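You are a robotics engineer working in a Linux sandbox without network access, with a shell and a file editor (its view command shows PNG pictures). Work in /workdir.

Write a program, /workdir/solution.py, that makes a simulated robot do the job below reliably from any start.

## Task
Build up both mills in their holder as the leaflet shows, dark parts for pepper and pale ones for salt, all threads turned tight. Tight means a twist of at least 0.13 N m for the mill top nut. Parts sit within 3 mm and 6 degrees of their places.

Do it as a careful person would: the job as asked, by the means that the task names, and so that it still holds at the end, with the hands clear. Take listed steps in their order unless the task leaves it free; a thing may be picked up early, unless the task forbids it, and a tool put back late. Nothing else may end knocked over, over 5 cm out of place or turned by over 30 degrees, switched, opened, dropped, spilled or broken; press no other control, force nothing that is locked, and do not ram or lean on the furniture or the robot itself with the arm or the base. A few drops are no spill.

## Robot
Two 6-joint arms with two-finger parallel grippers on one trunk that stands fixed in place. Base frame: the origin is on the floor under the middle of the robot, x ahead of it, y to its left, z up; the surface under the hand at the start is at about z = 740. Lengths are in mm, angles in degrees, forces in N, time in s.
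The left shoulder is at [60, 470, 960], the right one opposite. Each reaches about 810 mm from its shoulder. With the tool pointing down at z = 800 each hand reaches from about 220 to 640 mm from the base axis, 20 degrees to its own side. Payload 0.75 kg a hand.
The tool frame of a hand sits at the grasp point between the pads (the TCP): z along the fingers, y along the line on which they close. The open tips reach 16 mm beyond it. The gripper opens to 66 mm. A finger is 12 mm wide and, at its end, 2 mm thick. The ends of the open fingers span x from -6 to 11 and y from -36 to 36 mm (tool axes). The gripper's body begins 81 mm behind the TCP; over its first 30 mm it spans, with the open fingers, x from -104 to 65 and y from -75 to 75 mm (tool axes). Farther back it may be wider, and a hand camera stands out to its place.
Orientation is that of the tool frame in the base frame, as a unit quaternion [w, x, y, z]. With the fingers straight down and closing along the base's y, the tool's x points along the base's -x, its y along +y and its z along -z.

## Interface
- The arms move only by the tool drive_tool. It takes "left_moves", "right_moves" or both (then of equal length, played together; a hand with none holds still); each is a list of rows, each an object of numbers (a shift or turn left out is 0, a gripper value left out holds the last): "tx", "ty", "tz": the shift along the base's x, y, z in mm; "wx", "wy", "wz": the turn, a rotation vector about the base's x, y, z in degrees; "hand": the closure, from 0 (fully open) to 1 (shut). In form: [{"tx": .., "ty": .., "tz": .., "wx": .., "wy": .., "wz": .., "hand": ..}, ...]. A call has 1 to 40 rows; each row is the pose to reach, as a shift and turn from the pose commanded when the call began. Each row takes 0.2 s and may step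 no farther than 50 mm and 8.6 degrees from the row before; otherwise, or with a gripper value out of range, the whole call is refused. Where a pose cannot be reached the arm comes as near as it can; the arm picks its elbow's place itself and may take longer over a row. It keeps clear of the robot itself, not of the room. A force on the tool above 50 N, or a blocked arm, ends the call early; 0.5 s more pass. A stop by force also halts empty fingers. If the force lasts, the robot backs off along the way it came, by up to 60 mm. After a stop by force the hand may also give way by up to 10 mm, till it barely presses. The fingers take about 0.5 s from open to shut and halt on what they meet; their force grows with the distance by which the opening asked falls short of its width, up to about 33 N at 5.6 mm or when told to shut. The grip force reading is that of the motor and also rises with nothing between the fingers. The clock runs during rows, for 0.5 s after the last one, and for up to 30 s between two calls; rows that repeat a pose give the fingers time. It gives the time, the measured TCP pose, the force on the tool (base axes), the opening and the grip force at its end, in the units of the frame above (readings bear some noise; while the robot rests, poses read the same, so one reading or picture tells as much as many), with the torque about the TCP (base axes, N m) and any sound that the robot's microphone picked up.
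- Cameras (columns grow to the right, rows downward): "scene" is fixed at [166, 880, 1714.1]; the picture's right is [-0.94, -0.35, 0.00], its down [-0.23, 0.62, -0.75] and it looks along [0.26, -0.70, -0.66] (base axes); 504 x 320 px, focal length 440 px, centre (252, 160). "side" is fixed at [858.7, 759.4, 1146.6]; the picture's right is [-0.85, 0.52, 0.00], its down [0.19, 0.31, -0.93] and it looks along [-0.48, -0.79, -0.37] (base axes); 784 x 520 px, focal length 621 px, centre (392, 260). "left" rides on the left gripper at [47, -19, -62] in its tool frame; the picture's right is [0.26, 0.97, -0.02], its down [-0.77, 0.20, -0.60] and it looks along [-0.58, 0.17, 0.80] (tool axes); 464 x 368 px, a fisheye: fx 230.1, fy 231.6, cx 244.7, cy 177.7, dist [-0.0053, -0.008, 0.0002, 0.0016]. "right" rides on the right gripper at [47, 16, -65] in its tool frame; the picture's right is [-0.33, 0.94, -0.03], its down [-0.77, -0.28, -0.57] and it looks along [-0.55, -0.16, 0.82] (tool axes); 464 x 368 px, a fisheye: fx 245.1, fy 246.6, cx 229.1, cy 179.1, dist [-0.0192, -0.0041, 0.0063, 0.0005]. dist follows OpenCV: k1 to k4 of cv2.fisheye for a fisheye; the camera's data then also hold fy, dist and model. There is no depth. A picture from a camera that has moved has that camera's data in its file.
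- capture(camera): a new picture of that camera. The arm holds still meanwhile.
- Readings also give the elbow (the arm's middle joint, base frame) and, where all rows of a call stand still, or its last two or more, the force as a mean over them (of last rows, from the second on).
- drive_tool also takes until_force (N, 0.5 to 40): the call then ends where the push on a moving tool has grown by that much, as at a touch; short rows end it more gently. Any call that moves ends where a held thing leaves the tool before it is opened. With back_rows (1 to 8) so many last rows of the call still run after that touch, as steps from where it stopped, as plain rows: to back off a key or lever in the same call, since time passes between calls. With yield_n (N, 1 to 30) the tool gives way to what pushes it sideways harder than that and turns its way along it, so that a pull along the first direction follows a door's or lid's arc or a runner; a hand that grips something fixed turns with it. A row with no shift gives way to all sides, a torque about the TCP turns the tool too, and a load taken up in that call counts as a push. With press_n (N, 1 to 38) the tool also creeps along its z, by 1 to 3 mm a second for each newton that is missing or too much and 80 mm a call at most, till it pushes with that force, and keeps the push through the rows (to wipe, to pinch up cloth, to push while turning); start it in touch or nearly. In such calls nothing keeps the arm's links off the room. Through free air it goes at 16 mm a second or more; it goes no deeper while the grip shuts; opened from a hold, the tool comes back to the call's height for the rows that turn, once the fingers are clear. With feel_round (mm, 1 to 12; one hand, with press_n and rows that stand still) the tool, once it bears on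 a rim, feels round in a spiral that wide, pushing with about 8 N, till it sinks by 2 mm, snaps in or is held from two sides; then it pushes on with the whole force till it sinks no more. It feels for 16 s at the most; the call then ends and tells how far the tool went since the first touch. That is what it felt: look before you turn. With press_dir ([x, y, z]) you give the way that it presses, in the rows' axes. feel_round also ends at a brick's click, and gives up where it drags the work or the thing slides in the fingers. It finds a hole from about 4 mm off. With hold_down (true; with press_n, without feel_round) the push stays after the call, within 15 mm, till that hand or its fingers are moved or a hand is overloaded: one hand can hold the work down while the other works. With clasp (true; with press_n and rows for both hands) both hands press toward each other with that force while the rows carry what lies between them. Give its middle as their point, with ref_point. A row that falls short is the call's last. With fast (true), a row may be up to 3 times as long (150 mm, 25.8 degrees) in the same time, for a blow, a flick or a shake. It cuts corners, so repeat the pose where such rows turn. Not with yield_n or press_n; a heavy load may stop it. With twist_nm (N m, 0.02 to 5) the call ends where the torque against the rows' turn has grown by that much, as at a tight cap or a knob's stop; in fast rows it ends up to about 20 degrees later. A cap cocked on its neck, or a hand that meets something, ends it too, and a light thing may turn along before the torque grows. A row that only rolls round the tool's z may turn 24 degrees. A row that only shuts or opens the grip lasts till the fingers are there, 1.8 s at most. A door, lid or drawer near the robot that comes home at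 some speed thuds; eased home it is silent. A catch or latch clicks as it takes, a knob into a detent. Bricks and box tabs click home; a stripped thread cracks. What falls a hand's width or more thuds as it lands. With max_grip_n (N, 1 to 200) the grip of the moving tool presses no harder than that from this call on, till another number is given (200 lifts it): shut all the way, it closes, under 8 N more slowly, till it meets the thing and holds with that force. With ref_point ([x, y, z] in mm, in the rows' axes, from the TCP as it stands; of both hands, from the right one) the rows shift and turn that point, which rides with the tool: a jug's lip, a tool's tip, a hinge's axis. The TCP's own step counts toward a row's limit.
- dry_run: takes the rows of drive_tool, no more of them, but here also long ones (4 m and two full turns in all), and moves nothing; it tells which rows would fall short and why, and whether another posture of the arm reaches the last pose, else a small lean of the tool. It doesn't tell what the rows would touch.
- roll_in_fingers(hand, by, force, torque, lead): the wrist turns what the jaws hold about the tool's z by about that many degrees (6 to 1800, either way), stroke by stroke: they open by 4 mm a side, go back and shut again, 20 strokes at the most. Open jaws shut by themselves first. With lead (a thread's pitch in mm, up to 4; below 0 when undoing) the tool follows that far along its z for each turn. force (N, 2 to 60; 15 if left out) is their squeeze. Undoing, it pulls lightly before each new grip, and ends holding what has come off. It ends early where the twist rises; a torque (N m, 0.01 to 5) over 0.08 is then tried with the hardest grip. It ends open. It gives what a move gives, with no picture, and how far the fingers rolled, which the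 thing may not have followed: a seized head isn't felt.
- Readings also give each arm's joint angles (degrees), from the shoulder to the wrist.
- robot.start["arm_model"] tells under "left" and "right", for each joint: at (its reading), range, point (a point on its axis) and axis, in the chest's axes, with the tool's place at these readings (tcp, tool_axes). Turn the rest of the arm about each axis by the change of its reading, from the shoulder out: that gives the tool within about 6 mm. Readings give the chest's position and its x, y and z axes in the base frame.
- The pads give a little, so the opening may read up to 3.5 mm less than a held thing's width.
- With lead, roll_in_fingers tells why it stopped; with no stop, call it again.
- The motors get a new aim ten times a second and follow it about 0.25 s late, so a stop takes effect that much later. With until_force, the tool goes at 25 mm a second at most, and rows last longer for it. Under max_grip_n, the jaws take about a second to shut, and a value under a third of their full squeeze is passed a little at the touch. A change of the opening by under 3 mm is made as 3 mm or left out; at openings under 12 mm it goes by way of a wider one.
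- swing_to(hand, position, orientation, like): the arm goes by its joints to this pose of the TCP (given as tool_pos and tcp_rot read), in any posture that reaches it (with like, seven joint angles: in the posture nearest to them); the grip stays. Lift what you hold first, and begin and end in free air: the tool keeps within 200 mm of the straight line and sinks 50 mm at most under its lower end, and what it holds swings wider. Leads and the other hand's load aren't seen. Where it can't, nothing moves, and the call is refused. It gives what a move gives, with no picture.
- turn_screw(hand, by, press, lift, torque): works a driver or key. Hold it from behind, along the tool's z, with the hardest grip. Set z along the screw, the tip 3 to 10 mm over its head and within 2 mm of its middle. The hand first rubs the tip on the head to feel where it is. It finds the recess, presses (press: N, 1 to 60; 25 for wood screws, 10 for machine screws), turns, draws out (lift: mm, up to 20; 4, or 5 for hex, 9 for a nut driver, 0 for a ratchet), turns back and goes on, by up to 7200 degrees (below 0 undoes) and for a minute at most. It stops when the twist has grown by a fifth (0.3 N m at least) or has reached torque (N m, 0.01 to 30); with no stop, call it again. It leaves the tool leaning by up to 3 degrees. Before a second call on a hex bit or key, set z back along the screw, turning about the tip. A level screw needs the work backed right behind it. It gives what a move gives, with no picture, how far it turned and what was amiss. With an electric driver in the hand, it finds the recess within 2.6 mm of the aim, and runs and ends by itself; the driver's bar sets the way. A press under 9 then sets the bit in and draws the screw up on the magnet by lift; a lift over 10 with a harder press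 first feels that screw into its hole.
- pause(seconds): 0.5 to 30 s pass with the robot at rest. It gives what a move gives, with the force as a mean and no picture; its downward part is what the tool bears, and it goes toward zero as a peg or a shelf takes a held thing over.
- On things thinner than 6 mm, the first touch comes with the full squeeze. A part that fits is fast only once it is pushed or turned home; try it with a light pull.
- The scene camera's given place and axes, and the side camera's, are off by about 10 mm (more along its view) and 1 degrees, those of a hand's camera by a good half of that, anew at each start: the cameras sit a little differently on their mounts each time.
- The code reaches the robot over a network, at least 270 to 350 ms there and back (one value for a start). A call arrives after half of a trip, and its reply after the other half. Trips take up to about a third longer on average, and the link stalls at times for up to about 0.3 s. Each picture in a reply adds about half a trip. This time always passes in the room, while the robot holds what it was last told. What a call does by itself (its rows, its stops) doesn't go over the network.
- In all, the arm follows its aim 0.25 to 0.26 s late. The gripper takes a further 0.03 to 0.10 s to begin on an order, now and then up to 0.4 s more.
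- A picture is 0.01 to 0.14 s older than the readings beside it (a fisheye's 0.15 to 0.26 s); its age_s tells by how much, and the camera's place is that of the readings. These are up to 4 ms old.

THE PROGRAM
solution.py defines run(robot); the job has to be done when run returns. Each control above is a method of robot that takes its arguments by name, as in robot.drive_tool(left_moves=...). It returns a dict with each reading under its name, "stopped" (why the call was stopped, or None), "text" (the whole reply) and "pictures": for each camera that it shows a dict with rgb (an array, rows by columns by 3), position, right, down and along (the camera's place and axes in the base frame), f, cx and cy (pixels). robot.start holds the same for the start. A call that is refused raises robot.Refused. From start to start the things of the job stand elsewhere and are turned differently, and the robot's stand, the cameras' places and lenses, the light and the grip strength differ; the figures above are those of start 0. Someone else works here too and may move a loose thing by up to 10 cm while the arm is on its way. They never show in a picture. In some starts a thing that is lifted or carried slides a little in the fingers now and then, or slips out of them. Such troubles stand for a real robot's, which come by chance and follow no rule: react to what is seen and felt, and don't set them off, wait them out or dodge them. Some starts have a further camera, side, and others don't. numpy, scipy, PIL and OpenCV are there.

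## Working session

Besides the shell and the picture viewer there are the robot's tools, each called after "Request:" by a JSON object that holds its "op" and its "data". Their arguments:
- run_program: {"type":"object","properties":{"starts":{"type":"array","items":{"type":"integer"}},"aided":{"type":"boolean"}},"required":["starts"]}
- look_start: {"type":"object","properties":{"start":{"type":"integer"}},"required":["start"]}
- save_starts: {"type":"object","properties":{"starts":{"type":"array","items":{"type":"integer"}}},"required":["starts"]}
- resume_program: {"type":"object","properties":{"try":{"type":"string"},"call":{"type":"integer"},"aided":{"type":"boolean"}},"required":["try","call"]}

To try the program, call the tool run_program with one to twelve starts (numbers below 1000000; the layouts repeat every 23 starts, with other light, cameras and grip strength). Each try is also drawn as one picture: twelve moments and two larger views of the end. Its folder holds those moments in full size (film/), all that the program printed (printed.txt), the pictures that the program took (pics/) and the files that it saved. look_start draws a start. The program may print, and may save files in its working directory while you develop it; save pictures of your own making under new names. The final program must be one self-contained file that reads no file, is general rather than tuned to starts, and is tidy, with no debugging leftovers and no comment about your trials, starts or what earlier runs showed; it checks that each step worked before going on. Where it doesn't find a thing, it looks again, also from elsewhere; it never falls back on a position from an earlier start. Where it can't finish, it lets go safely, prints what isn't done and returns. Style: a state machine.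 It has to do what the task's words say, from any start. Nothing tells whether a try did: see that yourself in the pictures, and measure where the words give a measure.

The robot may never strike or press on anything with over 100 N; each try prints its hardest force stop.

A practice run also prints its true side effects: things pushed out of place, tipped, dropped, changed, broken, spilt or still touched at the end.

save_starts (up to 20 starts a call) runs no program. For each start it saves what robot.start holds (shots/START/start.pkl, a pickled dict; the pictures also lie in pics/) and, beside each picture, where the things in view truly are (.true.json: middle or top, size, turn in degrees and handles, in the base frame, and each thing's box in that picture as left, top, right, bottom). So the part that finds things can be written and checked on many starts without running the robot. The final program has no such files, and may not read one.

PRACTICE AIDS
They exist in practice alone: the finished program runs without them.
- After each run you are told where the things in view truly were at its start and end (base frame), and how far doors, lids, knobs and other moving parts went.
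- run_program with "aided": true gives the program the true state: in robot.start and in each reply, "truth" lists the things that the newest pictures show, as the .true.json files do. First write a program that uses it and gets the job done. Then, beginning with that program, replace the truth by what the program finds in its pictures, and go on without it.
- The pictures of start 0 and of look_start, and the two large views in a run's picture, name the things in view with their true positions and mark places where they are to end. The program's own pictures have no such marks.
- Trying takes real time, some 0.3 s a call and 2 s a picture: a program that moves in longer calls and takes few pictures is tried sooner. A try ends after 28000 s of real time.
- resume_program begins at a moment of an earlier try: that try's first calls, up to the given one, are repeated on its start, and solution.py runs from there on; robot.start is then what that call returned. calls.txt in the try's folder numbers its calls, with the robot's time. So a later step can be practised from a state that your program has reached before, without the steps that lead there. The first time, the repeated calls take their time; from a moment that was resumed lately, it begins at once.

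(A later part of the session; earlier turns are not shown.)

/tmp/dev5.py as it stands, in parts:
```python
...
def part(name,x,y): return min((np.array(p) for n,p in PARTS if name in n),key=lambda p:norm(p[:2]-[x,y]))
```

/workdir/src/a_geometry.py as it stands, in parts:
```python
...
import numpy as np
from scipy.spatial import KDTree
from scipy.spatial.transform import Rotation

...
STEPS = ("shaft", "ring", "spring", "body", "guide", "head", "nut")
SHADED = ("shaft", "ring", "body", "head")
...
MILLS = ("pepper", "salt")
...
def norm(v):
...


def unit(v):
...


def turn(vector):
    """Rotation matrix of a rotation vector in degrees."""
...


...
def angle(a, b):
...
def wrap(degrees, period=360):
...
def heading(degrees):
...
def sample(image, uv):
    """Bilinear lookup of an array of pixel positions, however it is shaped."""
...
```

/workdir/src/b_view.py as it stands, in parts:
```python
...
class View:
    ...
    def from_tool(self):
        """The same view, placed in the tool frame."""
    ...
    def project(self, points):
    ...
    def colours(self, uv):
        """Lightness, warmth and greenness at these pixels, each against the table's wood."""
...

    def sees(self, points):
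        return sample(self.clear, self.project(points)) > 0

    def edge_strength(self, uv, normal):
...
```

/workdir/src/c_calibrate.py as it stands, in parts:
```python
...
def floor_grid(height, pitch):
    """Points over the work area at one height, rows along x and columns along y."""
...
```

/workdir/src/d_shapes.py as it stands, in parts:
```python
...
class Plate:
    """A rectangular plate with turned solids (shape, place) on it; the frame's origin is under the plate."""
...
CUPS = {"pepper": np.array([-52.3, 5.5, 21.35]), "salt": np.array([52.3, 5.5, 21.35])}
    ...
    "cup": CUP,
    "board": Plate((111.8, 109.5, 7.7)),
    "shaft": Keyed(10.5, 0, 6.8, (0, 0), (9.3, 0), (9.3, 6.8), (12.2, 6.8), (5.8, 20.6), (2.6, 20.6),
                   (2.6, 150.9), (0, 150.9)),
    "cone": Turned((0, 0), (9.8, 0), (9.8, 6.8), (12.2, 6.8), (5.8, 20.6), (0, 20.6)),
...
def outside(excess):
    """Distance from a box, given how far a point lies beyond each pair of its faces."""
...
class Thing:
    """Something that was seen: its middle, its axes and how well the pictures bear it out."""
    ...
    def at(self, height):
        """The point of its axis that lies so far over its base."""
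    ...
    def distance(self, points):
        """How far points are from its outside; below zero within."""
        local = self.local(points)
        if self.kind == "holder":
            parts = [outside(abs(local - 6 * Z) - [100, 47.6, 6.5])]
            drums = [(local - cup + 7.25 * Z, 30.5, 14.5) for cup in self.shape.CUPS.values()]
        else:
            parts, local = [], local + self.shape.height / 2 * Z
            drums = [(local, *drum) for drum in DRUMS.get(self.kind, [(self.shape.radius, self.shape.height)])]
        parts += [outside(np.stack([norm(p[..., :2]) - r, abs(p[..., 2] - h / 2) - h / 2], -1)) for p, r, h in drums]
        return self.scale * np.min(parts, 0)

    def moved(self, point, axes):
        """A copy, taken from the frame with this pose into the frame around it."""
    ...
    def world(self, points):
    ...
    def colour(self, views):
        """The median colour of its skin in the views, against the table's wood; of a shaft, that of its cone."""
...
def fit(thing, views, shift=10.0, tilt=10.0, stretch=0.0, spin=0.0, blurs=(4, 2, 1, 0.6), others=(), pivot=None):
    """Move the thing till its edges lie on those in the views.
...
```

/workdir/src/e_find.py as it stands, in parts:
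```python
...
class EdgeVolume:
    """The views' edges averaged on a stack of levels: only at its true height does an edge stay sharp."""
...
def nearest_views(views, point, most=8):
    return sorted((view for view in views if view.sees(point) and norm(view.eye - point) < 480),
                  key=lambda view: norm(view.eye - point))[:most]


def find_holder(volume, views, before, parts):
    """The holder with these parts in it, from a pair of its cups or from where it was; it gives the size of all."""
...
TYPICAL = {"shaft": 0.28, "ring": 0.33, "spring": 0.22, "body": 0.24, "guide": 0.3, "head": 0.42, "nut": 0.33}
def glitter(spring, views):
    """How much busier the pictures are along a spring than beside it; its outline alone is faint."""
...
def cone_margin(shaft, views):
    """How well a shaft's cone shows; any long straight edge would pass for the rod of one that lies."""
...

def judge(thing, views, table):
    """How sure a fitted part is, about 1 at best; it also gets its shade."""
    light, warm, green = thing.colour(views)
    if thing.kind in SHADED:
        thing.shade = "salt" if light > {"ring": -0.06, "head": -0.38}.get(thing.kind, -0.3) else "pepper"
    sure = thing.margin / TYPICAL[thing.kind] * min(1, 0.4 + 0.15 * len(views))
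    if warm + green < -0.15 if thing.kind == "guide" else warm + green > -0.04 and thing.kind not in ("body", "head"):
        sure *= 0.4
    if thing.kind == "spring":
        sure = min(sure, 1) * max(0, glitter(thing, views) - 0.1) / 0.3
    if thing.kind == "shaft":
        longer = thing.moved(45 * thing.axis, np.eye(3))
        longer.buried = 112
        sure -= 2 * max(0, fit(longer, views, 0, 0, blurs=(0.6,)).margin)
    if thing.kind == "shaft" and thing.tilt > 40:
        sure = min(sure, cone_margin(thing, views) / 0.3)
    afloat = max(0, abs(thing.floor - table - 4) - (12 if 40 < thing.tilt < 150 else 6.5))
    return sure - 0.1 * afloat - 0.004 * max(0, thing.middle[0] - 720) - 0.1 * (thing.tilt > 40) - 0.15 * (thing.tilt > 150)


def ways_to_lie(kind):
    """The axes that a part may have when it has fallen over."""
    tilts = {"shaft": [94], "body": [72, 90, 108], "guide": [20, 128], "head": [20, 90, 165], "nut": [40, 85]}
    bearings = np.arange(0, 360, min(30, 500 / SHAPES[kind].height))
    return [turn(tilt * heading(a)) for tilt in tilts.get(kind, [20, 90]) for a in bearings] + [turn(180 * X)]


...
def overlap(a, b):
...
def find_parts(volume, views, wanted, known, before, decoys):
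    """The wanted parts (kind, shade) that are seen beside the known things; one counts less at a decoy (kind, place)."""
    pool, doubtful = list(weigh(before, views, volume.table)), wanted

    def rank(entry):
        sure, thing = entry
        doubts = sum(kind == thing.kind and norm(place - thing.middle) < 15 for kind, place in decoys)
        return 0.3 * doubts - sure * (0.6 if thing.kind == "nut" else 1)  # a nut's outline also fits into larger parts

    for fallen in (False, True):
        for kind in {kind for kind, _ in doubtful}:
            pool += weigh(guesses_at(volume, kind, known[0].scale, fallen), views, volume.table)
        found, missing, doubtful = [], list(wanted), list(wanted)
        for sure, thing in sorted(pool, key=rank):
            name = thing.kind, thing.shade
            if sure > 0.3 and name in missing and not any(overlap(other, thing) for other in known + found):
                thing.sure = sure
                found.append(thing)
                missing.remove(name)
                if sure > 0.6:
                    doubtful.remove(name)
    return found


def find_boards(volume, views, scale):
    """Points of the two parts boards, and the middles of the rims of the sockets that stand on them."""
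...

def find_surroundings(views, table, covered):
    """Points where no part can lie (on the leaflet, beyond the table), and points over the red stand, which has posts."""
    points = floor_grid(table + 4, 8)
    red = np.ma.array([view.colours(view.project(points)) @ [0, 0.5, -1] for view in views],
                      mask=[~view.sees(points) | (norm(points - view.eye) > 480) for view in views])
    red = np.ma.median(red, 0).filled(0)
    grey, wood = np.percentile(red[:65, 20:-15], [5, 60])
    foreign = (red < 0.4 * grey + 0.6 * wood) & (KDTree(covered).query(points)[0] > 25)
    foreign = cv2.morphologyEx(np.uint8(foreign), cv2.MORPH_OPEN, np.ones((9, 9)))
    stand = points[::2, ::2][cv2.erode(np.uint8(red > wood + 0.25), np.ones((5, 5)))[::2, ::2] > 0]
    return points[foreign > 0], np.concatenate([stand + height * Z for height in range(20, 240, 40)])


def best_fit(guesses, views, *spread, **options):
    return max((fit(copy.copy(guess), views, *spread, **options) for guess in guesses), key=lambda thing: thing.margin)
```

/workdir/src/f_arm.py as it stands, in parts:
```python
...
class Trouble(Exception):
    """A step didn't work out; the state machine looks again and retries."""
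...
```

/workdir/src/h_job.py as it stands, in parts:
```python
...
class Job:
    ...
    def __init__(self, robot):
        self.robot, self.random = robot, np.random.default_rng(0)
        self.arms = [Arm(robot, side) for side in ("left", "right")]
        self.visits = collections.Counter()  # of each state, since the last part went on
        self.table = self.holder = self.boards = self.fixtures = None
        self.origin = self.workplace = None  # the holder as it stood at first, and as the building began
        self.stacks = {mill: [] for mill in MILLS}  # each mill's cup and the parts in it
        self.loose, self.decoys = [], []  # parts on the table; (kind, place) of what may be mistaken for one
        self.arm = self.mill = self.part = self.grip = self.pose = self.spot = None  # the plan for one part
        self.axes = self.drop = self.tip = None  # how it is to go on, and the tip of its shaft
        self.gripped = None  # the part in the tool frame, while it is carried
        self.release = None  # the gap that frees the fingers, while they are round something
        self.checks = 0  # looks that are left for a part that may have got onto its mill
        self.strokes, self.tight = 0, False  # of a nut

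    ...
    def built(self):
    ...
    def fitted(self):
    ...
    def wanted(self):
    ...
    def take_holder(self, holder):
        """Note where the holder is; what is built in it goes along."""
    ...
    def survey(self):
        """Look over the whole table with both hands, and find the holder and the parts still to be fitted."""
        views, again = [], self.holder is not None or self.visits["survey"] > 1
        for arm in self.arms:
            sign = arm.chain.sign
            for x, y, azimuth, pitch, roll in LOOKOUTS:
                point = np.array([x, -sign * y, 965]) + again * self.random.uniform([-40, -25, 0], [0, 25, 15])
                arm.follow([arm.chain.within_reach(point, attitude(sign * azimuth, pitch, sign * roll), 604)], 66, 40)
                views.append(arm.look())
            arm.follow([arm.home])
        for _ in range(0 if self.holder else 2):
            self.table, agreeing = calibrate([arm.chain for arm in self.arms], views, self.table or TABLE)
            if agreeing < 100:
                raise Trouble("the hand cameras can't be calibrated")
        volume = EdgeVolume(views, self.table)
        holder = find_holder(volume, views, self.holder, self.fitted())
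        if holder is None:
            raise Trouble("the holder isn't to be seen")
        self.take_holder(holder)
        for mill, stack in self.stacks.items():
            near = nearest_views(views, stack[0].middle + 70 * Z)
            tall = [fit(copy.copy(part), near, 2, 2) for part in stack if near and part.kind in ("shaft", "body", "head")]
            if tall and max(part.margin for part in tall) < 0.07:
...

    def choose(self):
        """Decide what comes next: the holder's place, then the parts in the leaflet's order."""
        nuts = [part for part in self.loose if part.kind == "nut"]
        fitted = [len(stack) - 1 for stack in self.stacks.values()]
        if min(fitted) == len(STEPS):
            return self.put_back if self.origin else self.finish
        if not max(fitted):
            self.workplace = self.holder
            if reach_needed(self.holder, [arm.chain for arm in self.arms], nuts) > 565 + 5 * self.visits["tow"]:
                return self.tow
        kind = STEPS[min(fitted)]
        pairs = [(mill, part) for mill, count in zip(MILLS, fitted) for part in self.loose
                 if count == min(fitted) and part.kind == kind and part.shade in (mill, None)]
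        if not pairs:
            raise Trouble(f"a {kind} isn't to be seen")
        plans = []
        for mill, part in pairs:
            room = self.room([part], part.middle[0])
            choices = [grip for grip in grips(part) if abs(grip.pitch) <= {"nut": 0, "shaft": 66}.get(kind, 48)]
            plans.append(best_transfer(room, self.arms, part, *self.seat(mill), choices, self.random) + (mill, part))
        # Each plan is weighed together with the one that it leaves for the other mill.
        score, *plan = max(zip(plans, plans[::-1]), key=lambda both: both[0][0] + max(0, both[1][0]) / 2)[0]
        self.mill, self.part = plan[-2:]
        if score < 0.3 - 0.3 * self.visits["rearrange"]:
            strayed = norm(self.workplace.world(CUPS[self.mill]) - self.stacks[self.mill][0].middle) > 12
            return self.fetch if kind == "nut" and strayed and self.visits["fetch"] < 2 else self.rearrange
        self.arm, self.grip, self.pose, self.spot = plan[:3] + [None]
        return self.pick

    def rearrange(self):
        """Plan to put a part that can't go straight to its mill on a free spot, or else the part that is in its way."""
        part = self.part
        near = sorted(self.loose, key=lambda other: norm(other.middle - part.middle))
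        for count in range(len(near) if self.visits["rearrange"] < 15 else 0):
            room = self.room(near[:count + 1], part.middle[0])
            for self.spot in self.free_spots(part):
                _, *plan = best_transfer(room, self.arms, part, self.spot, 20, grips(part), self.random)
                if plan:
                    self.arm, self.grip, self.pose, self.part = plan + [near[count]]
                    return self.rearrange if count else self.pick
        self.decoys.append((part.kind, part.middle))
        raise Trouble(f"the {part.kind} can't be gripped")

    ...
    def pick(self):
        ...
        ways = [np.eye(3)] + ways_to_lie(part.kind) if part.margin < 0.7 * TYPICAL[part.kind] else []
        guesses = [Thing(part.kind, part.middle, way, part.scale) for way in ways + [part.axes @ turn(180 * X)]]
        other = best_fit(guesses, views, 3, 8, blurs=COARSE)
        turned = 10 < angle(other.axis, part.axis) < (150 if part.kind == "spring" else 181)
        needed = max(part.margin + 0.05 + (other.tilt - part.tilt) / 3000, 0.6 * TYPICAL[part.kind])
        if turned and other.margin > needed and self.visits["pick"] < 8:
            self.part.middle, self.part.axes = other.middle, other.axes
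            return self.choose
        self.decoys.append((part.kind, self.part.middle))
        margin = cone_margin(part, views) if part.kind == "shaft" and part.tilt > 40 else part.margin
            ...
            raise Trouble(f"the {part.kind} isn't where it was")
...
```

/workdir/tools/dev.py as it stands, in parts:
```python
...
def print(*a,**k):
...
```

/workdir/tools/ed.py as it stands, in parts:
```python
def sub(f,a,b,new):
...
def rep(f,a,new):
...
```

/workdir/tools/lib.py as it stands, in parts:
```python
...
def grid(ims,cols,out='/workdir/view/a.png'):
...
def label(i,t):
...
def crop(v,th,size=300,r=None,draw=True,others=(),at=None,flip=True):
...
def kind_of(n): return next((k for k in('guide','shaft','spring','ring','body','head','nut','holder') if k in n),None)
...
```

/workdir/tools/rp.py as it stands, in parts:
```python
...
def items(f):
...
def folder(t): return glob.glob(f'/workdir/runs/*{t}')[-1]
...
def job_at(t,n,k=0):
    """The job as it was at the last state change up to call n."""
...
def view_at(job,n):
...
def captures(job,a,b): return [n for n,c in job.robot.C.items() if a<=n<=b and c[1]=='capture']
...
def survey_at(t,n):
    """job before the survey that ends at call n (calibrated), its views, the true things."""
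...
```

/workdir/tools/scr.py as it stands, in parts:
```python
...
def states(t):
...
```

View /workdir/view/a.png

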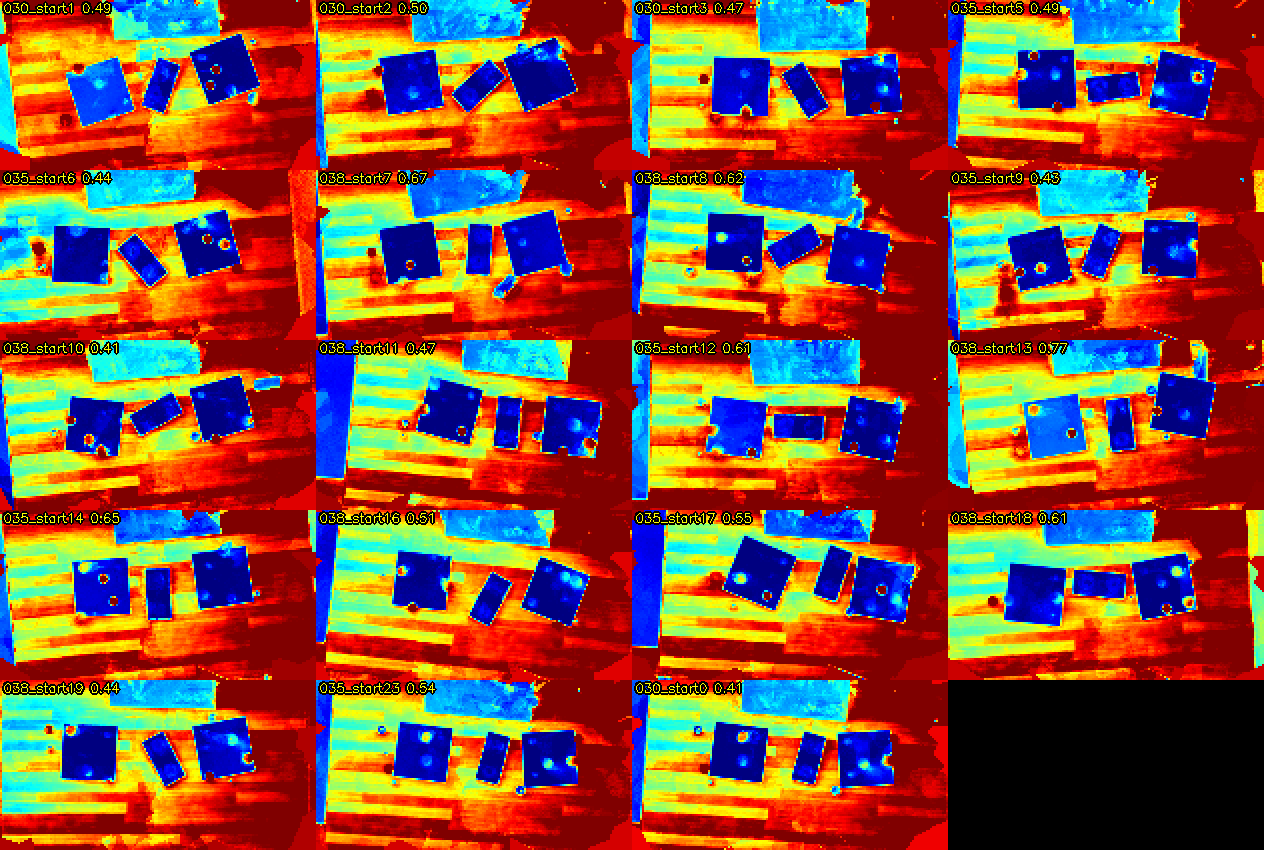

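```bash
cd /workdir/tools; python3 - <<'E'
from ed import *
rep('a_geometry.py','from scipy.spatial import KDTree\n','')
sub('e_find.py','def find_surroundings(','def best_fit','''def find_surroundings(views, table):
    """The leaflet, as a block that is less warm in colour than the wood round it, and points over the red stand."""
    points = floor_grid(table, 8)
    seen = [np.ma.array(view.colours(view.project(points)), mask=np.dstack([~view.sees(points, 480)] * 3)) for view in views]
    _, warm, green = np.moveaxis(np.ma.median(np.ma.array(seen), 0).filled(0), -1, 0)
    guesses = []
    for yaw in range(-16, 17, 2):
        block = Thing("leaflet", points[30, 36], turn(yaw * Z), 1)
        beyond = block.distance(points[:61, :73] + 30 * Z)
        kernel = [band / band.sum() for band in (abs(beyond - 12) < 12, abs(beyond + 12) < 12)]
        contrast = cv2.filter2D(warm, -1, kernel[0] - kernel[1], borderType=cv2.BORDER_REPLICATE) * (points[..., 0] > 700)
        guesses.append((contrast.max(), points.reshape(-1, 3)[contrast.argmax()], block.axes))
    _, middle, axes = max(guesses, key=lambda guess: guess[0])
    red = warm / 2 - green
    stand = points[::2, ::2][cv2.erode(np.uint8(red > np.median(red) + 0.25), np.ones((5, 5)))[::2, ::2] > 0]
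    return Thing("leaflet", middle + 12 * X, axes, 1), np.concatenate([stand + height * Z for height in range(20, 240, 40)])


''')
rep('d_shapes.py','''    "board": Plate((111.8, 109.5, 7.7)),
''','''    "board": Plate((111.8, 109.5, 7.7)),
    "leaflet": Plate((70, 216, 60)),
''')
rep('d_shapes.py','''        if self.kind == "holder":
            parts = [outside(abs(local - 6 * Z) - [100, 47.6, 6.5])]
            drums = [(local - cup + 7.25 * Z, 30.5, 14.5) for cup in self.shape.CUPS.values()]
''','''        if isinstance(self.shape, Plate):
            half = self.shape.corners[0] / [1, 1, 2]
            parts = [outside(abs(local - half * Z) - half)]
            drums = [(local - at + cup.height / 2 * Z, cup.radius, cup.height) for cup, at in self.shape.fittings]
''')
rep('b_view.py','''    def sees(self, points):
        return sample(self.clear, self.project(points)) > 0
''','''    def sees(self, points, within=np.inf):
        return (sample(self.clear, self.project(points)) > 0) & (norm(points - self.eye) < within)
''')
rep('e_find.py','''    return sorted((view for view in views if view.sees(point) and norm(view.eye - point) < 480),
                  key=lambda view: norm(view.eye - point))[:most]''','''    return sorted((view for view in views if view.sees(point, 480)), key=lambda view: norm(view.eye - point))[:most]''')
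E
./py <<'E'
ims=[]
def mosaic(V,table,pitch=4):
    P=floor_grid(table+6,pitch); tot=0; W=1e-6
    for v in V:
        w=v.sees(P)*np.clip(-unit(P-v.eye)[...,2]-.6,0,1)**4
        tot=tot+w[...,None]*sample(v.rgb,v.project(P)); W=W+w
    return np.uint8(tot/W[...,None])
for t in '030_start1 030_start2 030_start3 035_start5 035_start6 038_start7 038_start8 035_start9 038_start10 038_start11 035_start12 038_start13 035_start14 038_start16 035_start17 038_start18 038_start19 035_start23 030_start0'.split():
    job,V,T=survey_at(t,66); L,st=find_surroundings(V,job.table)
    im=mosaic(V,job.table)
    for P,c in((L.world(L.shape.skin),(255,0,255)),(st,(0,255,255))):
        for p in P: cv2.circle(im,(int((p[1]+660)/4+.5),int((p[0]-180)/4+.5)),0,c,-1)
    ims.append(label(im[::-1,::-1][:80].copy(),t))
grid(ims,4)
E
```

```text
(no output)
```

View /workdir/view/a.png

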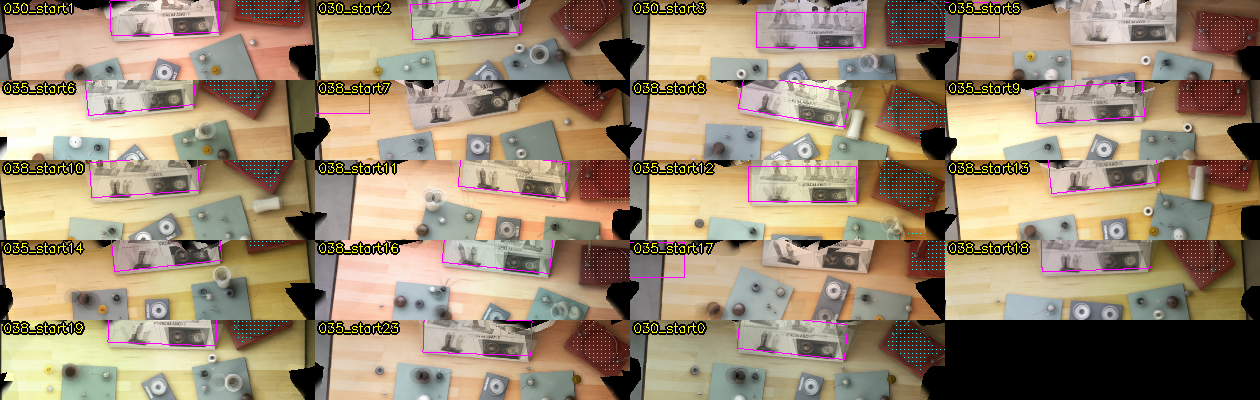

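```bash
cd /workdir/tools; python3 - <<'E'
from ed import *
rep('e_find.py','''    guesses = []
    for yaw in range(-16, 17, 2):''','''    behind, guesses = (points[..., 0] > 700) & (abs(points[..., 1]) < 300), []
    for yaw in range(-16, 17, 2):''')
rep('e_find.py','borderType=cv2.BORDER_REPLICATE) * (points[..., 0] > 700)','borderType=cv2.BORDER_REPLICATE) * behind')
sub('e_find.py','def judge(','def ways_to_lie','''def bore(nut, views):
    """Above 0 as far as a nut's bore is darker than its collar in the views that face it."""
    points = np.r_[[nut.at(0)], nut.at(0) + 5 * heading(np.arange(0, 360, 45)) @ nut.axes.T]
    lights = [view.colours(view.project(points))[:, 0] for view in views if angle(nut.middle - view.eye, nut.axis) < 55]
    return sum(np.clip(np.percentile(light[1:], 25) - light[0] - 0.2, -0.2, 0.5) for light in lights) / len(views)


def likeness(thing, views):
    """How much a fitted part looks like one of its kind, about 1 at best."""
    sure = thing.margin / TYPICAL[thing.kind]
    if thing.kind == "spring":
        return min(sure, 1) * max(0, glitter(thing, views) - 0.1) / 0.3
    if thing.kind == "shaft" and thing.tilt > 40:
        return min(sure, cone_margin(thing, views) / 0.3)
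    return sure + bore(thing, views) if thing.kind == "nut" else sure


def judge(thing, views, table):
    """How sure a part from the survey is, by its likeness, its colour and how it rests; it also gets its shade."""
    light, warm, green = thing.colour(views)
    if thing.kind in SHADED:
        thing.shade = "salt" if light > {"ring": -0.06, "head": -0.38}.get(thing.kind, -0.3) else "pepper"
    sure = likeness(thing, views) * min(1, 0.4 + 0.15 * len(views))
    if warm + green < -0.15 if thing.kind == "guide" else warm + green > -0.04 and thing.kind not in ("body", "head"):
        sure *= 0.4
    if thing.kind == "shaft":
        longer = thing.moved(45 * thing.axis, np.eye(3))
        longer.buried = 112
        sure -= 2 * max(0, fit(longer, views, 0, 0, blurs=(0.6,)).margin)
    afloat = max(0, abs(thing.floor - table - 4) - (12 if 40 < thing.tilt < 150 else 6.5))
    return sure - 0.1 * afloat - 0.004 * max(0, thing.middle[0] - 720) - 0.1 * (thing.tilt > 40) - 0.15 * (thing.tilt > 150)


''')
sub('h_job.py','        volume = EdgeVolume(views, self.table)','    def choose','''        self.take_stock(views)
        return self.check if self.checks else self.choose

    def take_stock(self, views):
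        """Find the holder, the mills, what stands round them and the parts that are still to be fitted."""
        volume = EdgeVolume(views, self.table)
        holder = find_holder(volume, views, self.holder, self.fitted())
        if holder is None:
            raise Trouble("the holder isn't to be seen")
        self.take_holder(holder)
        for mill, stack in self.stacks.items():
            near = nearest_views(views, stack[0].middle + 70 * Z)
            tall = [fit(copy.copy(part), near, 2, 2) for part in stack if near and part.kind in ("shaft", "body", "head")]
            if tall and max(part.margin for part in tall) < 0.07:
                print(f"the {mill} mill has come apart")
                del stack[1:]
        self.boards, sockets = find_boards(volume, views, holder.scale)
        leaflet, stand = find_surroundings(views, self.table)
        self.fixtures = np.concatenate([stand] + [socket + 16.5 * heading(np.arange(0, 360, 15)) for socket in sockets])
        decoys = self.decoys + list(itertools.product(("ring", "head", "nut"), sockets))
        self.loose = find_parts(volume, views, self.wanted(), self.built() + [leaflet], self.loose, decoys)

''')
rep('h_job.py','''"""Look over the whole table with both hands, and find the holder and the parts still to be fitted."""''','''"""Look over the whole table with both hands; the first time, this also calibrates them."""''')
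E
cat > t_survey.py <<'E'
# runs take_stock on recorded surveys; prints misses, false and weak finds
from rp import *
import lib
def ends(t):
    S=[(e[0],e[1]) for e in items(folder(t)+'/states.pkl')]; return [(a[0],b[0]) for a,b in zip(S,S[1:]) if a[1]=='survey']
real=lib.weigh
def spy(*a):
    for e in real(*a): POOL.append(e); yield e
lib.weigh=spy
for arg in sys.argv[1:]:
    t,_,only=arg.partition('@')
    for a,n in ends(t):
        if only and n!=int(only): continue
        job,V,T=survey_at(t,n)
        if len(V)<20 or not T: continue
        if n==66: job.loose=[]; job.holder=None; job.stacks={m:[] for m in MILLS}
        else:
            old,_=job_at(t,a,-1); job.loose=old.loose; job.stacks=old.stacks; job.holder=old.holder
        job.decoys=[]; POOL=[]; t0=time.time()
        try: job.take_stock(V)
        except Trouble as e: print(t,n,e); continue
        o=[]
        def true(th): return next((u for u in T if kind_of(u['name'])==th.kind and norm((u['centre']-th.middle)[:2])<17),None)
        for th in job.loose:
            u=true(th)
            if u is None: o.append(f'FALSE {th.kind} {th.sure:.2f} {th.middle.round()} t{th.tilt:.0f}')
            elif th.sure<.5 or abs(wrap(th.tilt-u['tilt'],180 if th.kind=='spring' else 360))>12 or th.shade and th.shade not in u['name']: o.append(f"{th.kind} {th.shade or ''} {th.sure:.2f} t{th.tilt:.0f}/{u['tilt']}")
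        fm={}
        for s,th in POOL:
            if th.kind in('nut','spring') and s>fm.get(th.kind,(0,))[0] and th.middle[0]<680 and min(norm((u['centre']-th.middle)[:2]) for u in T)>30 and not any(overlap(k,th) for k in job.built()+job.loose): fm[th.kind]=(round(float(s),2),)
        print(t,n,f'{len(job.loose)}/{len(job.wanted())}',*o,'| false max',*[f'{k[0]}{v[0]}' for k,v in fm.items()],flush=True)
E
grep -n "def refresh" -A14 dev.py; export OMP_NUM_THREADS=1 OPENBLAS_NUM_THREADS=1; time (python3 t_survey.py 038_start18 038_start10@768 > /tmp/a.txt 2>&1 & python3 t_survey.py 038_start8 038_start16@66 > /tmp/b.txt 2>&1; wait); cat /tmp/a.txt /tmp/b.txt
```

```text
20:def refresh(job,start):
21-    class R: pass
22-    R.start=start; new=Job(R)
23-    for a,b in zip([job]+job.arms,[new]+new.arms):
24-        for k in list(a.__dict__):
25-            if hasattr(type(a),k): del a.__dict__[k]
26-        for k,v in b.__dict__.items(): a.__dict__.setdefault(k,v)
27-    return job
28-import builtins
29-def say(*a): builtins.print(*a,file=open('dev.txt','a'))
30-def print(*a,**k):
31-    if "RESUME" in G: say("  >>",*a)
32-    builtins.print(*a,**k)
33-class Rec:
34-    def __init__(s,robot,n): s.r=robot; s.start=robot.start; s.Refused=robot.Refused; s.n=n; s.truth=[]; s.keep('start',{},robot.start)
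038_start18 66 14/14 shaft pepper 0.44 t0/0 nut  0.51 t0/14 | false max s0.12
038_start18 196 13/13 nut  0.53 t0/14 | false max s0.16 n0.7
038_start18 358 11/11 FALSE spring 0.68 [ 731. -465.  750.] t20 nut  0.56 t0/14 | false max n0.83
038_start18 1044 1/1 FALSE nut 0.54 [ 702. -604.  747.] t75 | false max n0.83
038_start18 1110 1/1 | false max n0.78
038_start18 1186 1/1 nut  0.52 t0/14 | false max n0.82
038_start10 768 8/9 | false max s0.08 n0.47
038_start8 66 14/14 nut  0.46 t34/83 | false max s0.13 n0.33
038_start8 532 7/7 nut  0.60 t36/83 | false max n0.58
038_start8 736 5/5 FALSE nut 0.42 [718.  70. 758.] t107 | false max n0.62
038_start8 1199 1/1 FALSE nut 0.39 [718.  67. 755.] t107 | false max n0.77
038_start8 1265 1/1 nut  0.51 t37/83 | false max n0.64
038_start8 1365 1/1 | false max n0.7
038_start16 66 14/14 | false max n0.28 s0.02
real	2m35.638s
user	4m59.387s
sys	0m3.268s
```

```bash
cd /workdir/tools; ./py <<'E'
import lib
real=lib.weigh
def spy(*a):
    for e in real(*a): POOL.append(e); yield e
lib.weigh=spy; ims=[]
for t,n in (('038_start18',1044),('038_start8',1199),('038_start18',358)):
    job,V,T=survey_at(t,n); POOL=[]; job.loose=[]; job.decoys=[]; job.take_stock(V); L=[]
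    for s,th in sorted(POOL,key=lambda e:-e[0]):
        if th.kind==('nut' if n>400 else 'spring') and not any(overlap(k,th) for k in job.built()+L) and len(L)<6:
            L.append(th); W=nearest_views(V,th.middle); print(t,round(s,2),th.middle.round(),round(th.tilt),round(th.margin,2),round(bore(th,W),2),len(W))
            ims.append(label(crop(W[0],th,200,r=30*240/norm(W[0].eye-th.middle)),f'{s:.2f} {th.middle.round()}'))
grid(ims,6)
E
```

```text
038_start18 0.83 [586. 174. 748.] 33 0.27 0.0 8
038_start18 0.54 [ 612. -182.  748.] 29 0.18 0.0 8
038_start18 0.54 [ 702. -604.  747.] 75 0.25 0.0 3
038_start18 0.48 [ 646. -374.  738.] 0 0.16 0.0 8
038_start18 0.37 [ 758. -601.  744.] 73 0.24 0.0 3
038_start18 0.29 [726. -98. 742.] 107 0.14 0.0 8
038_start8 0.77 [ 592. -252.  761.] 35 0.25 0.0 8
038_start8 0.62 [636. 116. 762.] 0 0.2 0.0 8
038_start8 0.39 [718.  67. 755.] 107 0.16 0.0 8
038_start8 0.35 [ 681. -214.  761.] 0 0.11 0.0 8
038_start8 0.35 [ 691. -109.  753.] 79 0.15 0.0 8
038_start8 0.34 [ 676. -190.  759.] 81 0.15 -0.02 8
038_start18 1.16 [ 507. -134.  745.] 0 0.14 0.0 8
038_start18 0.68 [ 731. -465.  750.] 20 0.15 0.0 6
038_start18 0.51 [612. 386. 745.] 0 0.09 0.0 8
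038_start18 0.13 [727. 131. 745.] 0 0.07 0.0 8
038_start18 0.09 [491. 421. 754.] 0 0.06 0.0 8
038_start18 0.09 [733.  62. 742.] 0 0.08 0.0 8
```

View /workdir/view/a.png

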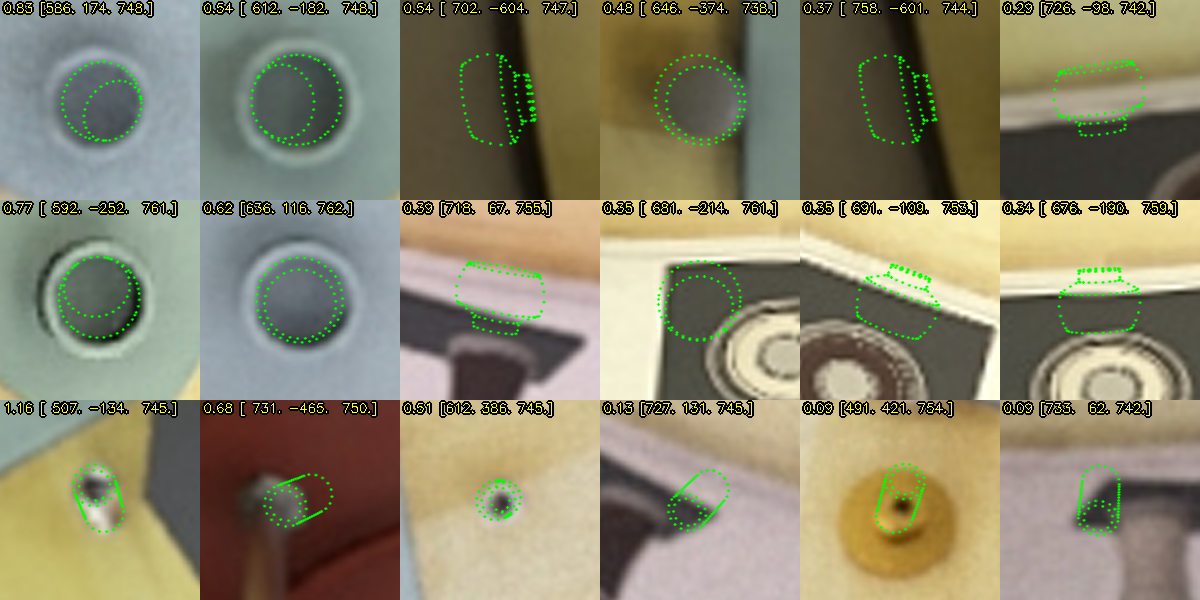

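```bash
cd /workdir/tools; python3 - <<'E'
from ed import *
rep('e_find.py','middle + 12 * X, axes, 1)','middle + 2 * X, axes, 1)')
rep('e_find.py','''        return min(sure, 1) * max(0, glitter(thing, views) - 0.1) / 0.3''','''        return np.sqrt(np.clip(sure, 0, 1) * max(0, glitter(thing, views) - 0.1) / 0.3)''')
rep('e_find.py','''    return sure - 0.1 * afloat - 0.004 * max(0, thing.middle[0] - 720) - 0.1 * (thing.tilt > 40) - 0.15 * (thing.tilt > 150)''',
'''    afar = max(0, *abs(thing.middle[:2]) - [720, 520])
    return sure - 0.1 * afloat - 0.004 * afar - 0.1 * (thing.tilt > 40) - 0.15 * (thing.tilt > 150)''')
rep('e_find.py','''    """The wanted parts (kind, shade) that are seen beside the known things; one counts less at a decoy (kind, place)."""''',
'''    """The wanted parts (kind, shade) that are seen beside the known things; one counts less at a decoy (kinds, places)."""''')
rep('e_find.py','''sum(kind == thing.kind and norm(place - thing.middle) < 15 for kind, place in decoys)''','''sum(thing.kind in kinds and (norm((places - thing.middle)[..., :2]) < 15).any() for kinds, places in decoys)''')
rep('h_job.py','''        decoys = self.decoys + list(itertools.product(("ring", "head", "nut"), sockets))''','''        decoys = self.decoys + 2 * [(STEPS[1:], sockets), (STEPS, stand)]''')
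rep('h_job.py','self.decoys.append((part.kind, part.middle))','self.decoys.append(([part.kind], part.middle))')
rep('h_job.py','self.decoys.append((part.kind, self.part.middle))','self.decoys.append(([part.kind], self.part.middle))')
rep('h_job.py','(kind, place) of what may be','(kinds, places) of what may be')
E
sed -i 's/ and not any(overlap(k,th) for k in job.built()+job.loose)/ and norm((job.fixtures-th.middle)[:,:2]).min()>20&/' t_survey.py
export OMP_NUM_THREADS=1 OPENBLAS_NUM_THREADS=1; (python3 t_survey.py 038_start{18,10,7,11,13,19} 030_start{0,1,2,3} 035_start{5,6,9} 032_start10 > /tmp/a.txt 2>&1 & python3 t_survey.py 038_start{8,16} 035_start{12,14,17,23} 032_start{7,8,13} 031_start6 > /tmp/b.txt 2>&1; wait); cat /tmp/a.txt /tmp/b.txt
```

```text
Still running in the background as job /tmp/bash_jobs.1000/25f63d2fb731 (pid 8879).
```

```bash
cd /workdir/tools; ./lg 038_start10 300 640 | cut -c1-190 | head -70
```

```text
309 lower 4
 adv 317 True (-0.3 -0.9 117.2) (0.6 -0.3 101.2) (1.3 0.0 86.6) (1.2 -0.7 71.8) (1.5 -1.6 56.6) (0.6 -0.4 43.2) (0.5 -0.7 27.6) (0.0 -1.0 12.2)
 feel 320 (-0.1 -0.8 2.3) (-0.2 0.4 -0.2) (-0.2 0.7 -2.6)
322 check 4
326 mill cup [347.6 -31.3 760.3] mv [0.6 -0.2 -0.1] tilt 0.0 m 0.36 
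326 check spring [347. -32.6 786.4] mv [-0.6 -1.3 -0.2] tilt 0.3 m 0.03 tf [-10. -2.4 2.6] tilt 0
 coils 0.12
 >> check: the spring isn't on its mill
326 recover 4
326 start 4
330 survey 4
392 survey shaft [298. 59.8 828.4] mv [1.1 0.7 -0.8] tilt 0.0 m 0.15 tf [-1. -4.8 -0.4] tilt 0 dyaw -0
392 survey shaft [347.3 -29.9 828.7] mv [-1.1 0.9 -0.3] tilt 1.0 m 0.15 tf [0.7 -4.1 -0.7] tilt 0 dyaw -0
392 check 4
397 mill cup [347.4 -31.3 760.4] mv [-1.3 -0.6 -1.1] tilt 0.0 m 0.36 
397 check spring [349.2 -33.1 786.5] mv [1.8 -1.8 -0.1] tilt 0.1 m 0.11 tf [-12.2 -1.9 2.5] tilt 0
 coils 0.03
 >> check: the spring isn't on its mill
397 recover 4
397 start 4
403 survey 4
465 survey shaft [298.1 59.8 828.6] mv [0.6 0.1 -0.8] tilt 0.2 m 0.21 tf [-1.1 -4.8 -0.6] tilt 0 dyaw -0
465 survey shaft [347.4 -29.5 828.8] mv [-1.3 0.9 -0.5] tilt 1.0 m 0.15 tf [0.6 -4.5 -0.8] tilt 0 dyaw -0
465 choose 4
 loose bodys(676,-467)L91:1.89 bodyp(458,244):1.50 headp(414,194):1.18 guide(534,315):1.12 heads(534,-386):1.00 guide(463,-261):0.97 spring(565,178):0.66 nut(533,121):1.03 nut(560,-317):1.00
465 pick 4 left salt spring None [564.5 178.1 760.9] pitch 30 h 17 
470 pick spring [565.1 180.3 762.2] mv [0.5 2.1 9.2] tilt 4.2 m 0.23 tf [-0.1 -6.3 -1.2] tilt 0
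 glitter 0.67
 adv 475 True (4.0 12.4 22.3) (-2.0 8.1 8.1) (0.8 3.0 6.2) (1.4 1.8 4.1) (2.1 -0.7 3.2)
476 lift 4
478 held spring [4.4 0. 13.8] mv [0.3 0. 0.5] tilt 0.8 m 0.10 tf [-0.4 -7.3 0.2] tilt 0
478 aim 4 gap 10.3
483 held spring [4.8 -0. 13.8] mv [0.7 -0. 0.6] tilt 0.2 m 0.13 tf [-2.4 -6.8 -2.1] tilt 0
483 mill cup [348.8 -29.8 762.] mv [-0.3 0.5 0.2] tilt 0.0 m 0.12 
483 rod shaft [349.1 -28.9 828.9] mv [0.4 1.5 -0.4] tilt 0.5 m 0.26 tf [-1.1 -5.1 -0.9] tilt 0 dyaw -0
483 thread 4
 adv 492 False (0.3 1.6 6.8) (0.2 1.6 6.8) (-0.1 -0.9 6.4) (1.0 -1.4 5.7) (-0.7 0.5 -0.0) (-0.7 0.5 -0.0) (-0.7 0.5 -0.0) (0.8 -1.5 -0.0)
 adv 503 True (-2.6 1.7 7.8) (-1.1 0.6 7.7) (-0.9 0.4 6.4) (0.9 -0.3 4.2) (1.1 -0.5 1.8) (0.5 0.4 -0.0) (0.5 0.5 -0.3) (1.3 -0.2 -2.2) (0.4 0.9 -6.7) (0.7 0.5 -7.5)
503 lower 4
 adv 511 False (-0.7 0.5 116.4) (-0.7 -0.0 101.7) (-1.4 -0.1 86.1) (-2.3 0.4 69.1) (-0.2 -0.9 59.7) (-0.4 0.5 42.3) (0.5 1.0 28.8) (4.4 -3.8 28.2)
511 lift 4
513 held spring [4.5 -0.1 13.6] mv [0.4 -0.1 0.3] tilt 2.9 m 0.14 tf [-2. -6.9 -1.6] tilt 2
513 aim 4 gap 10.1
517 held spring [4.6 -0. 13.6] mv [0.5 -0. 0.3] tilt 0.7 m 0.13 tf [-2.5 -7.4 -2.1] tilt 0
517 mill cup [350.1 -33.3 762.1] mv [1. -2.9 0.3] tilt 0.0 m 0.13 
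517 rod shaft [350.6 -32.8 828.6] mv [1.9 -2.4 -0.7] tilt 0.3 m 0.26 tf [-1.6 -5.2 -0.6] tilt 0 dyaw -0
517 thread 4
 adv 528 True (-0.0 0.7 6.0) (-1.1 1.8 5.8) (-0.0 0.7 6.2) (0.5 0.1 6.3) (1.5 -1.4 4.8) (0.0 -0.1 0.3) (0.5 -0.5 -1.9) (-0.0 -0.4 -3.8) (-0.5 0.1 -7.6) (0.1 -0.4 -7.5)
528 lower 4
 adv 536 False (0.4 -1.0 115.8) (-1.4 0.2 102.7) (-2.0 0.9 86.3) (-1.4 0.1 73.3) (-0.1 -0.5 57.8) (-0.2 -0.7 42.6) (0.4 0.1 28.8) (5.9 -3.2 27.3)
536 lift 4
538 held spring [4.6 -0.1 13.6] mv [0.5 -0.1 0.4] tilt 1.0 m 0.14 tf [-2.1 -6.8 -2.2] tilt 1
538 aim 4 gap 10.1
542 held spring [4.6 -0.1 13.5] mv [0.4 -0.1 0.2] tilt 0.6 m 0.13 tf [-2.4 -7.2 -1.7] tilt 0
542 mill cup [350.1 -33.3 762.1] mv [1. -3. 0.3] tilt 0.0 m 0.15 
542 rod shaft [350.4 -33.1 828.6] mv [1.7 -2.7 -0.7] tilt 0.1 m 0.26 tf [-1.4 -4.9 -0.6] tilt 0 dyaw -0
542 thread 4
 adv 553 True (1.1 0.3 7.9) (0.8 0.4 7.1) (0.3 -0.3 6.8) (-0.3 0.6 2.8) (-0.8 0.2 2.5) (-0.9 0.2 -1.1) (0.1 -1.1 -2.4) (-0.2 -0.8 -3.7) (0.2 -1.2 -4.1) (-1.2 0.7 -10.5)
553 lower 4
 adv 560 True (-1.0 -0.5 102.0) (-0.4 0.2 88.2) (-0.3 0.5 72.4) (-0.2 0.4 57.8) (-0.6 0.1 41.1) (-0.9 0.7 27.6) (-0.1 0.1 11.1)
 feel 563 (-0.2 0.6 2.1) (-0.3 0.4 -0.3) (-0.4 0.2 -2.8)
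565 check 4
570 mill cup [350.2 -33.4 762.9] mv [1.2 -3.1 1.1] tilt 0.0 m 0.37 
570 check spring [349.7 -32.2 789.3] mv [-0.5 1.2 0.1] tilt 0.8 m 0.21 tf [-1.7 -4.8 -1.3] tilt 0
 coils 0.75
570 choose 5
 >> choose: a spring isn't to be seen
570 recover 5
570 start 5
574 survey 5
```

```bash
cd /workdir/tools; ./lg 038_start10 268 309 | cut -c1-220; for r in ../runs/03[2-8]_*; do awk -v r=$(basename $r) '/ pick [0-9]+ /{k=$6} /^[0-9]+ thread/{t=1;n=0;next} t&&/^ adv/{n++} t&&/^[0-9]+ (lower|lift|regrip|recover)/{t=0; if(k!="nut") print k,n,$2}' $r/dev.txt; done | sort | uniq -c; ./py <<'E'
job,_=job_at('038_start10',300); ims=[]; held=job.grip.part
for n in captures(job,270,300):
    v=view_at(job,n); ims.append(label(crop(v.from_tool(),held,300,r=70,draw=v.gap<12),n))
grid(ims,5)
E
```

```text
269 choose 4
269 pick 4 right salt spring None [620.9 -298. 760.4] pitch 30 h 17 
274 pick spring [619.3 -296.7 760.6] mv [-1.6 1.3 8.2] tilt 2.4 m 0.26 tf [-1.3 -3.3 0.4] tilt 0
 glitter 0.62
 adv 279 True (-13.0 3.1 21.6) (-7.7 4.1 12.2) (-4.2 0.5 5.7) (-1.1 -0.1 2.6) (-0.2 0.2 1.0)
280 lift 4
282 held spring [3.1 -0.2 12.5] mv [-0.4 -0.2 -0.3] tilt 0.3 m 0.14 tf [-1.7 -3.4 0.7] tilt 1
282 aim 4 gap 10.6
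287 held spring [2.7 -0.3 13.] mv [-0.9 -0.3 0.2] tilt 0.7 m 0.15 tf [0.6 -2.5 1.2] tilt 0
287 mill cup [347. -31.1 760.4] mv [-0.4 0.3 -0.3] tilt 0.0 m 0.23 
287 rod shaft [346.9 -31.1 827.6] mv [0.3 0.1 -0.4] tilt 0.6 m 0.48 tf [1.1 -1.9 0.4] tilt 0 dyaw -0
287 thread 4
 adv 298 False (0.2 -0.0 9.7) (0.1 -0.1 9.5) (-0.6 -0.4 5.7) (-0.4 0.2 3.4) (-0.4 -0.1 2.0) (-0.3 0.4 -0.6) (-0.4 -0.1 -1.8) (0.3 0.3 -3.2) (0.9 1.2 -3.5) (2.2 2.7 -3.5)
 adv 309 True (1.0 0.6 11.6) (-0.5 -1.1 8.8) (-0.5 -0.9 4.5) (-0.5 -0.8 4.4) (0.5 0.9 2.6) (-0.2 1.2 1.1) (-1.0 0.6 -1.2) (-0.9 0.5 -3.2) (-1.0 0.4 -5.9) (-0.3 0.1 -8.8)
309 lower 4
 adv 317 True (-0.3 -0.9 117.2) (0.6 -0.3 101.2) (1.3 0.0 86.6) (1.2 -0.7 71.8) (1.5 -1.6 56.6) (0.6 -0.4 43.2) (0.5 -0.7 27.6) (0.0 -1.0 12.2)
 feel 320 (-0.1 -0.8 2.3) (-0.2 0.4 -0.2) (-0.2 0.7 -2.6)
```

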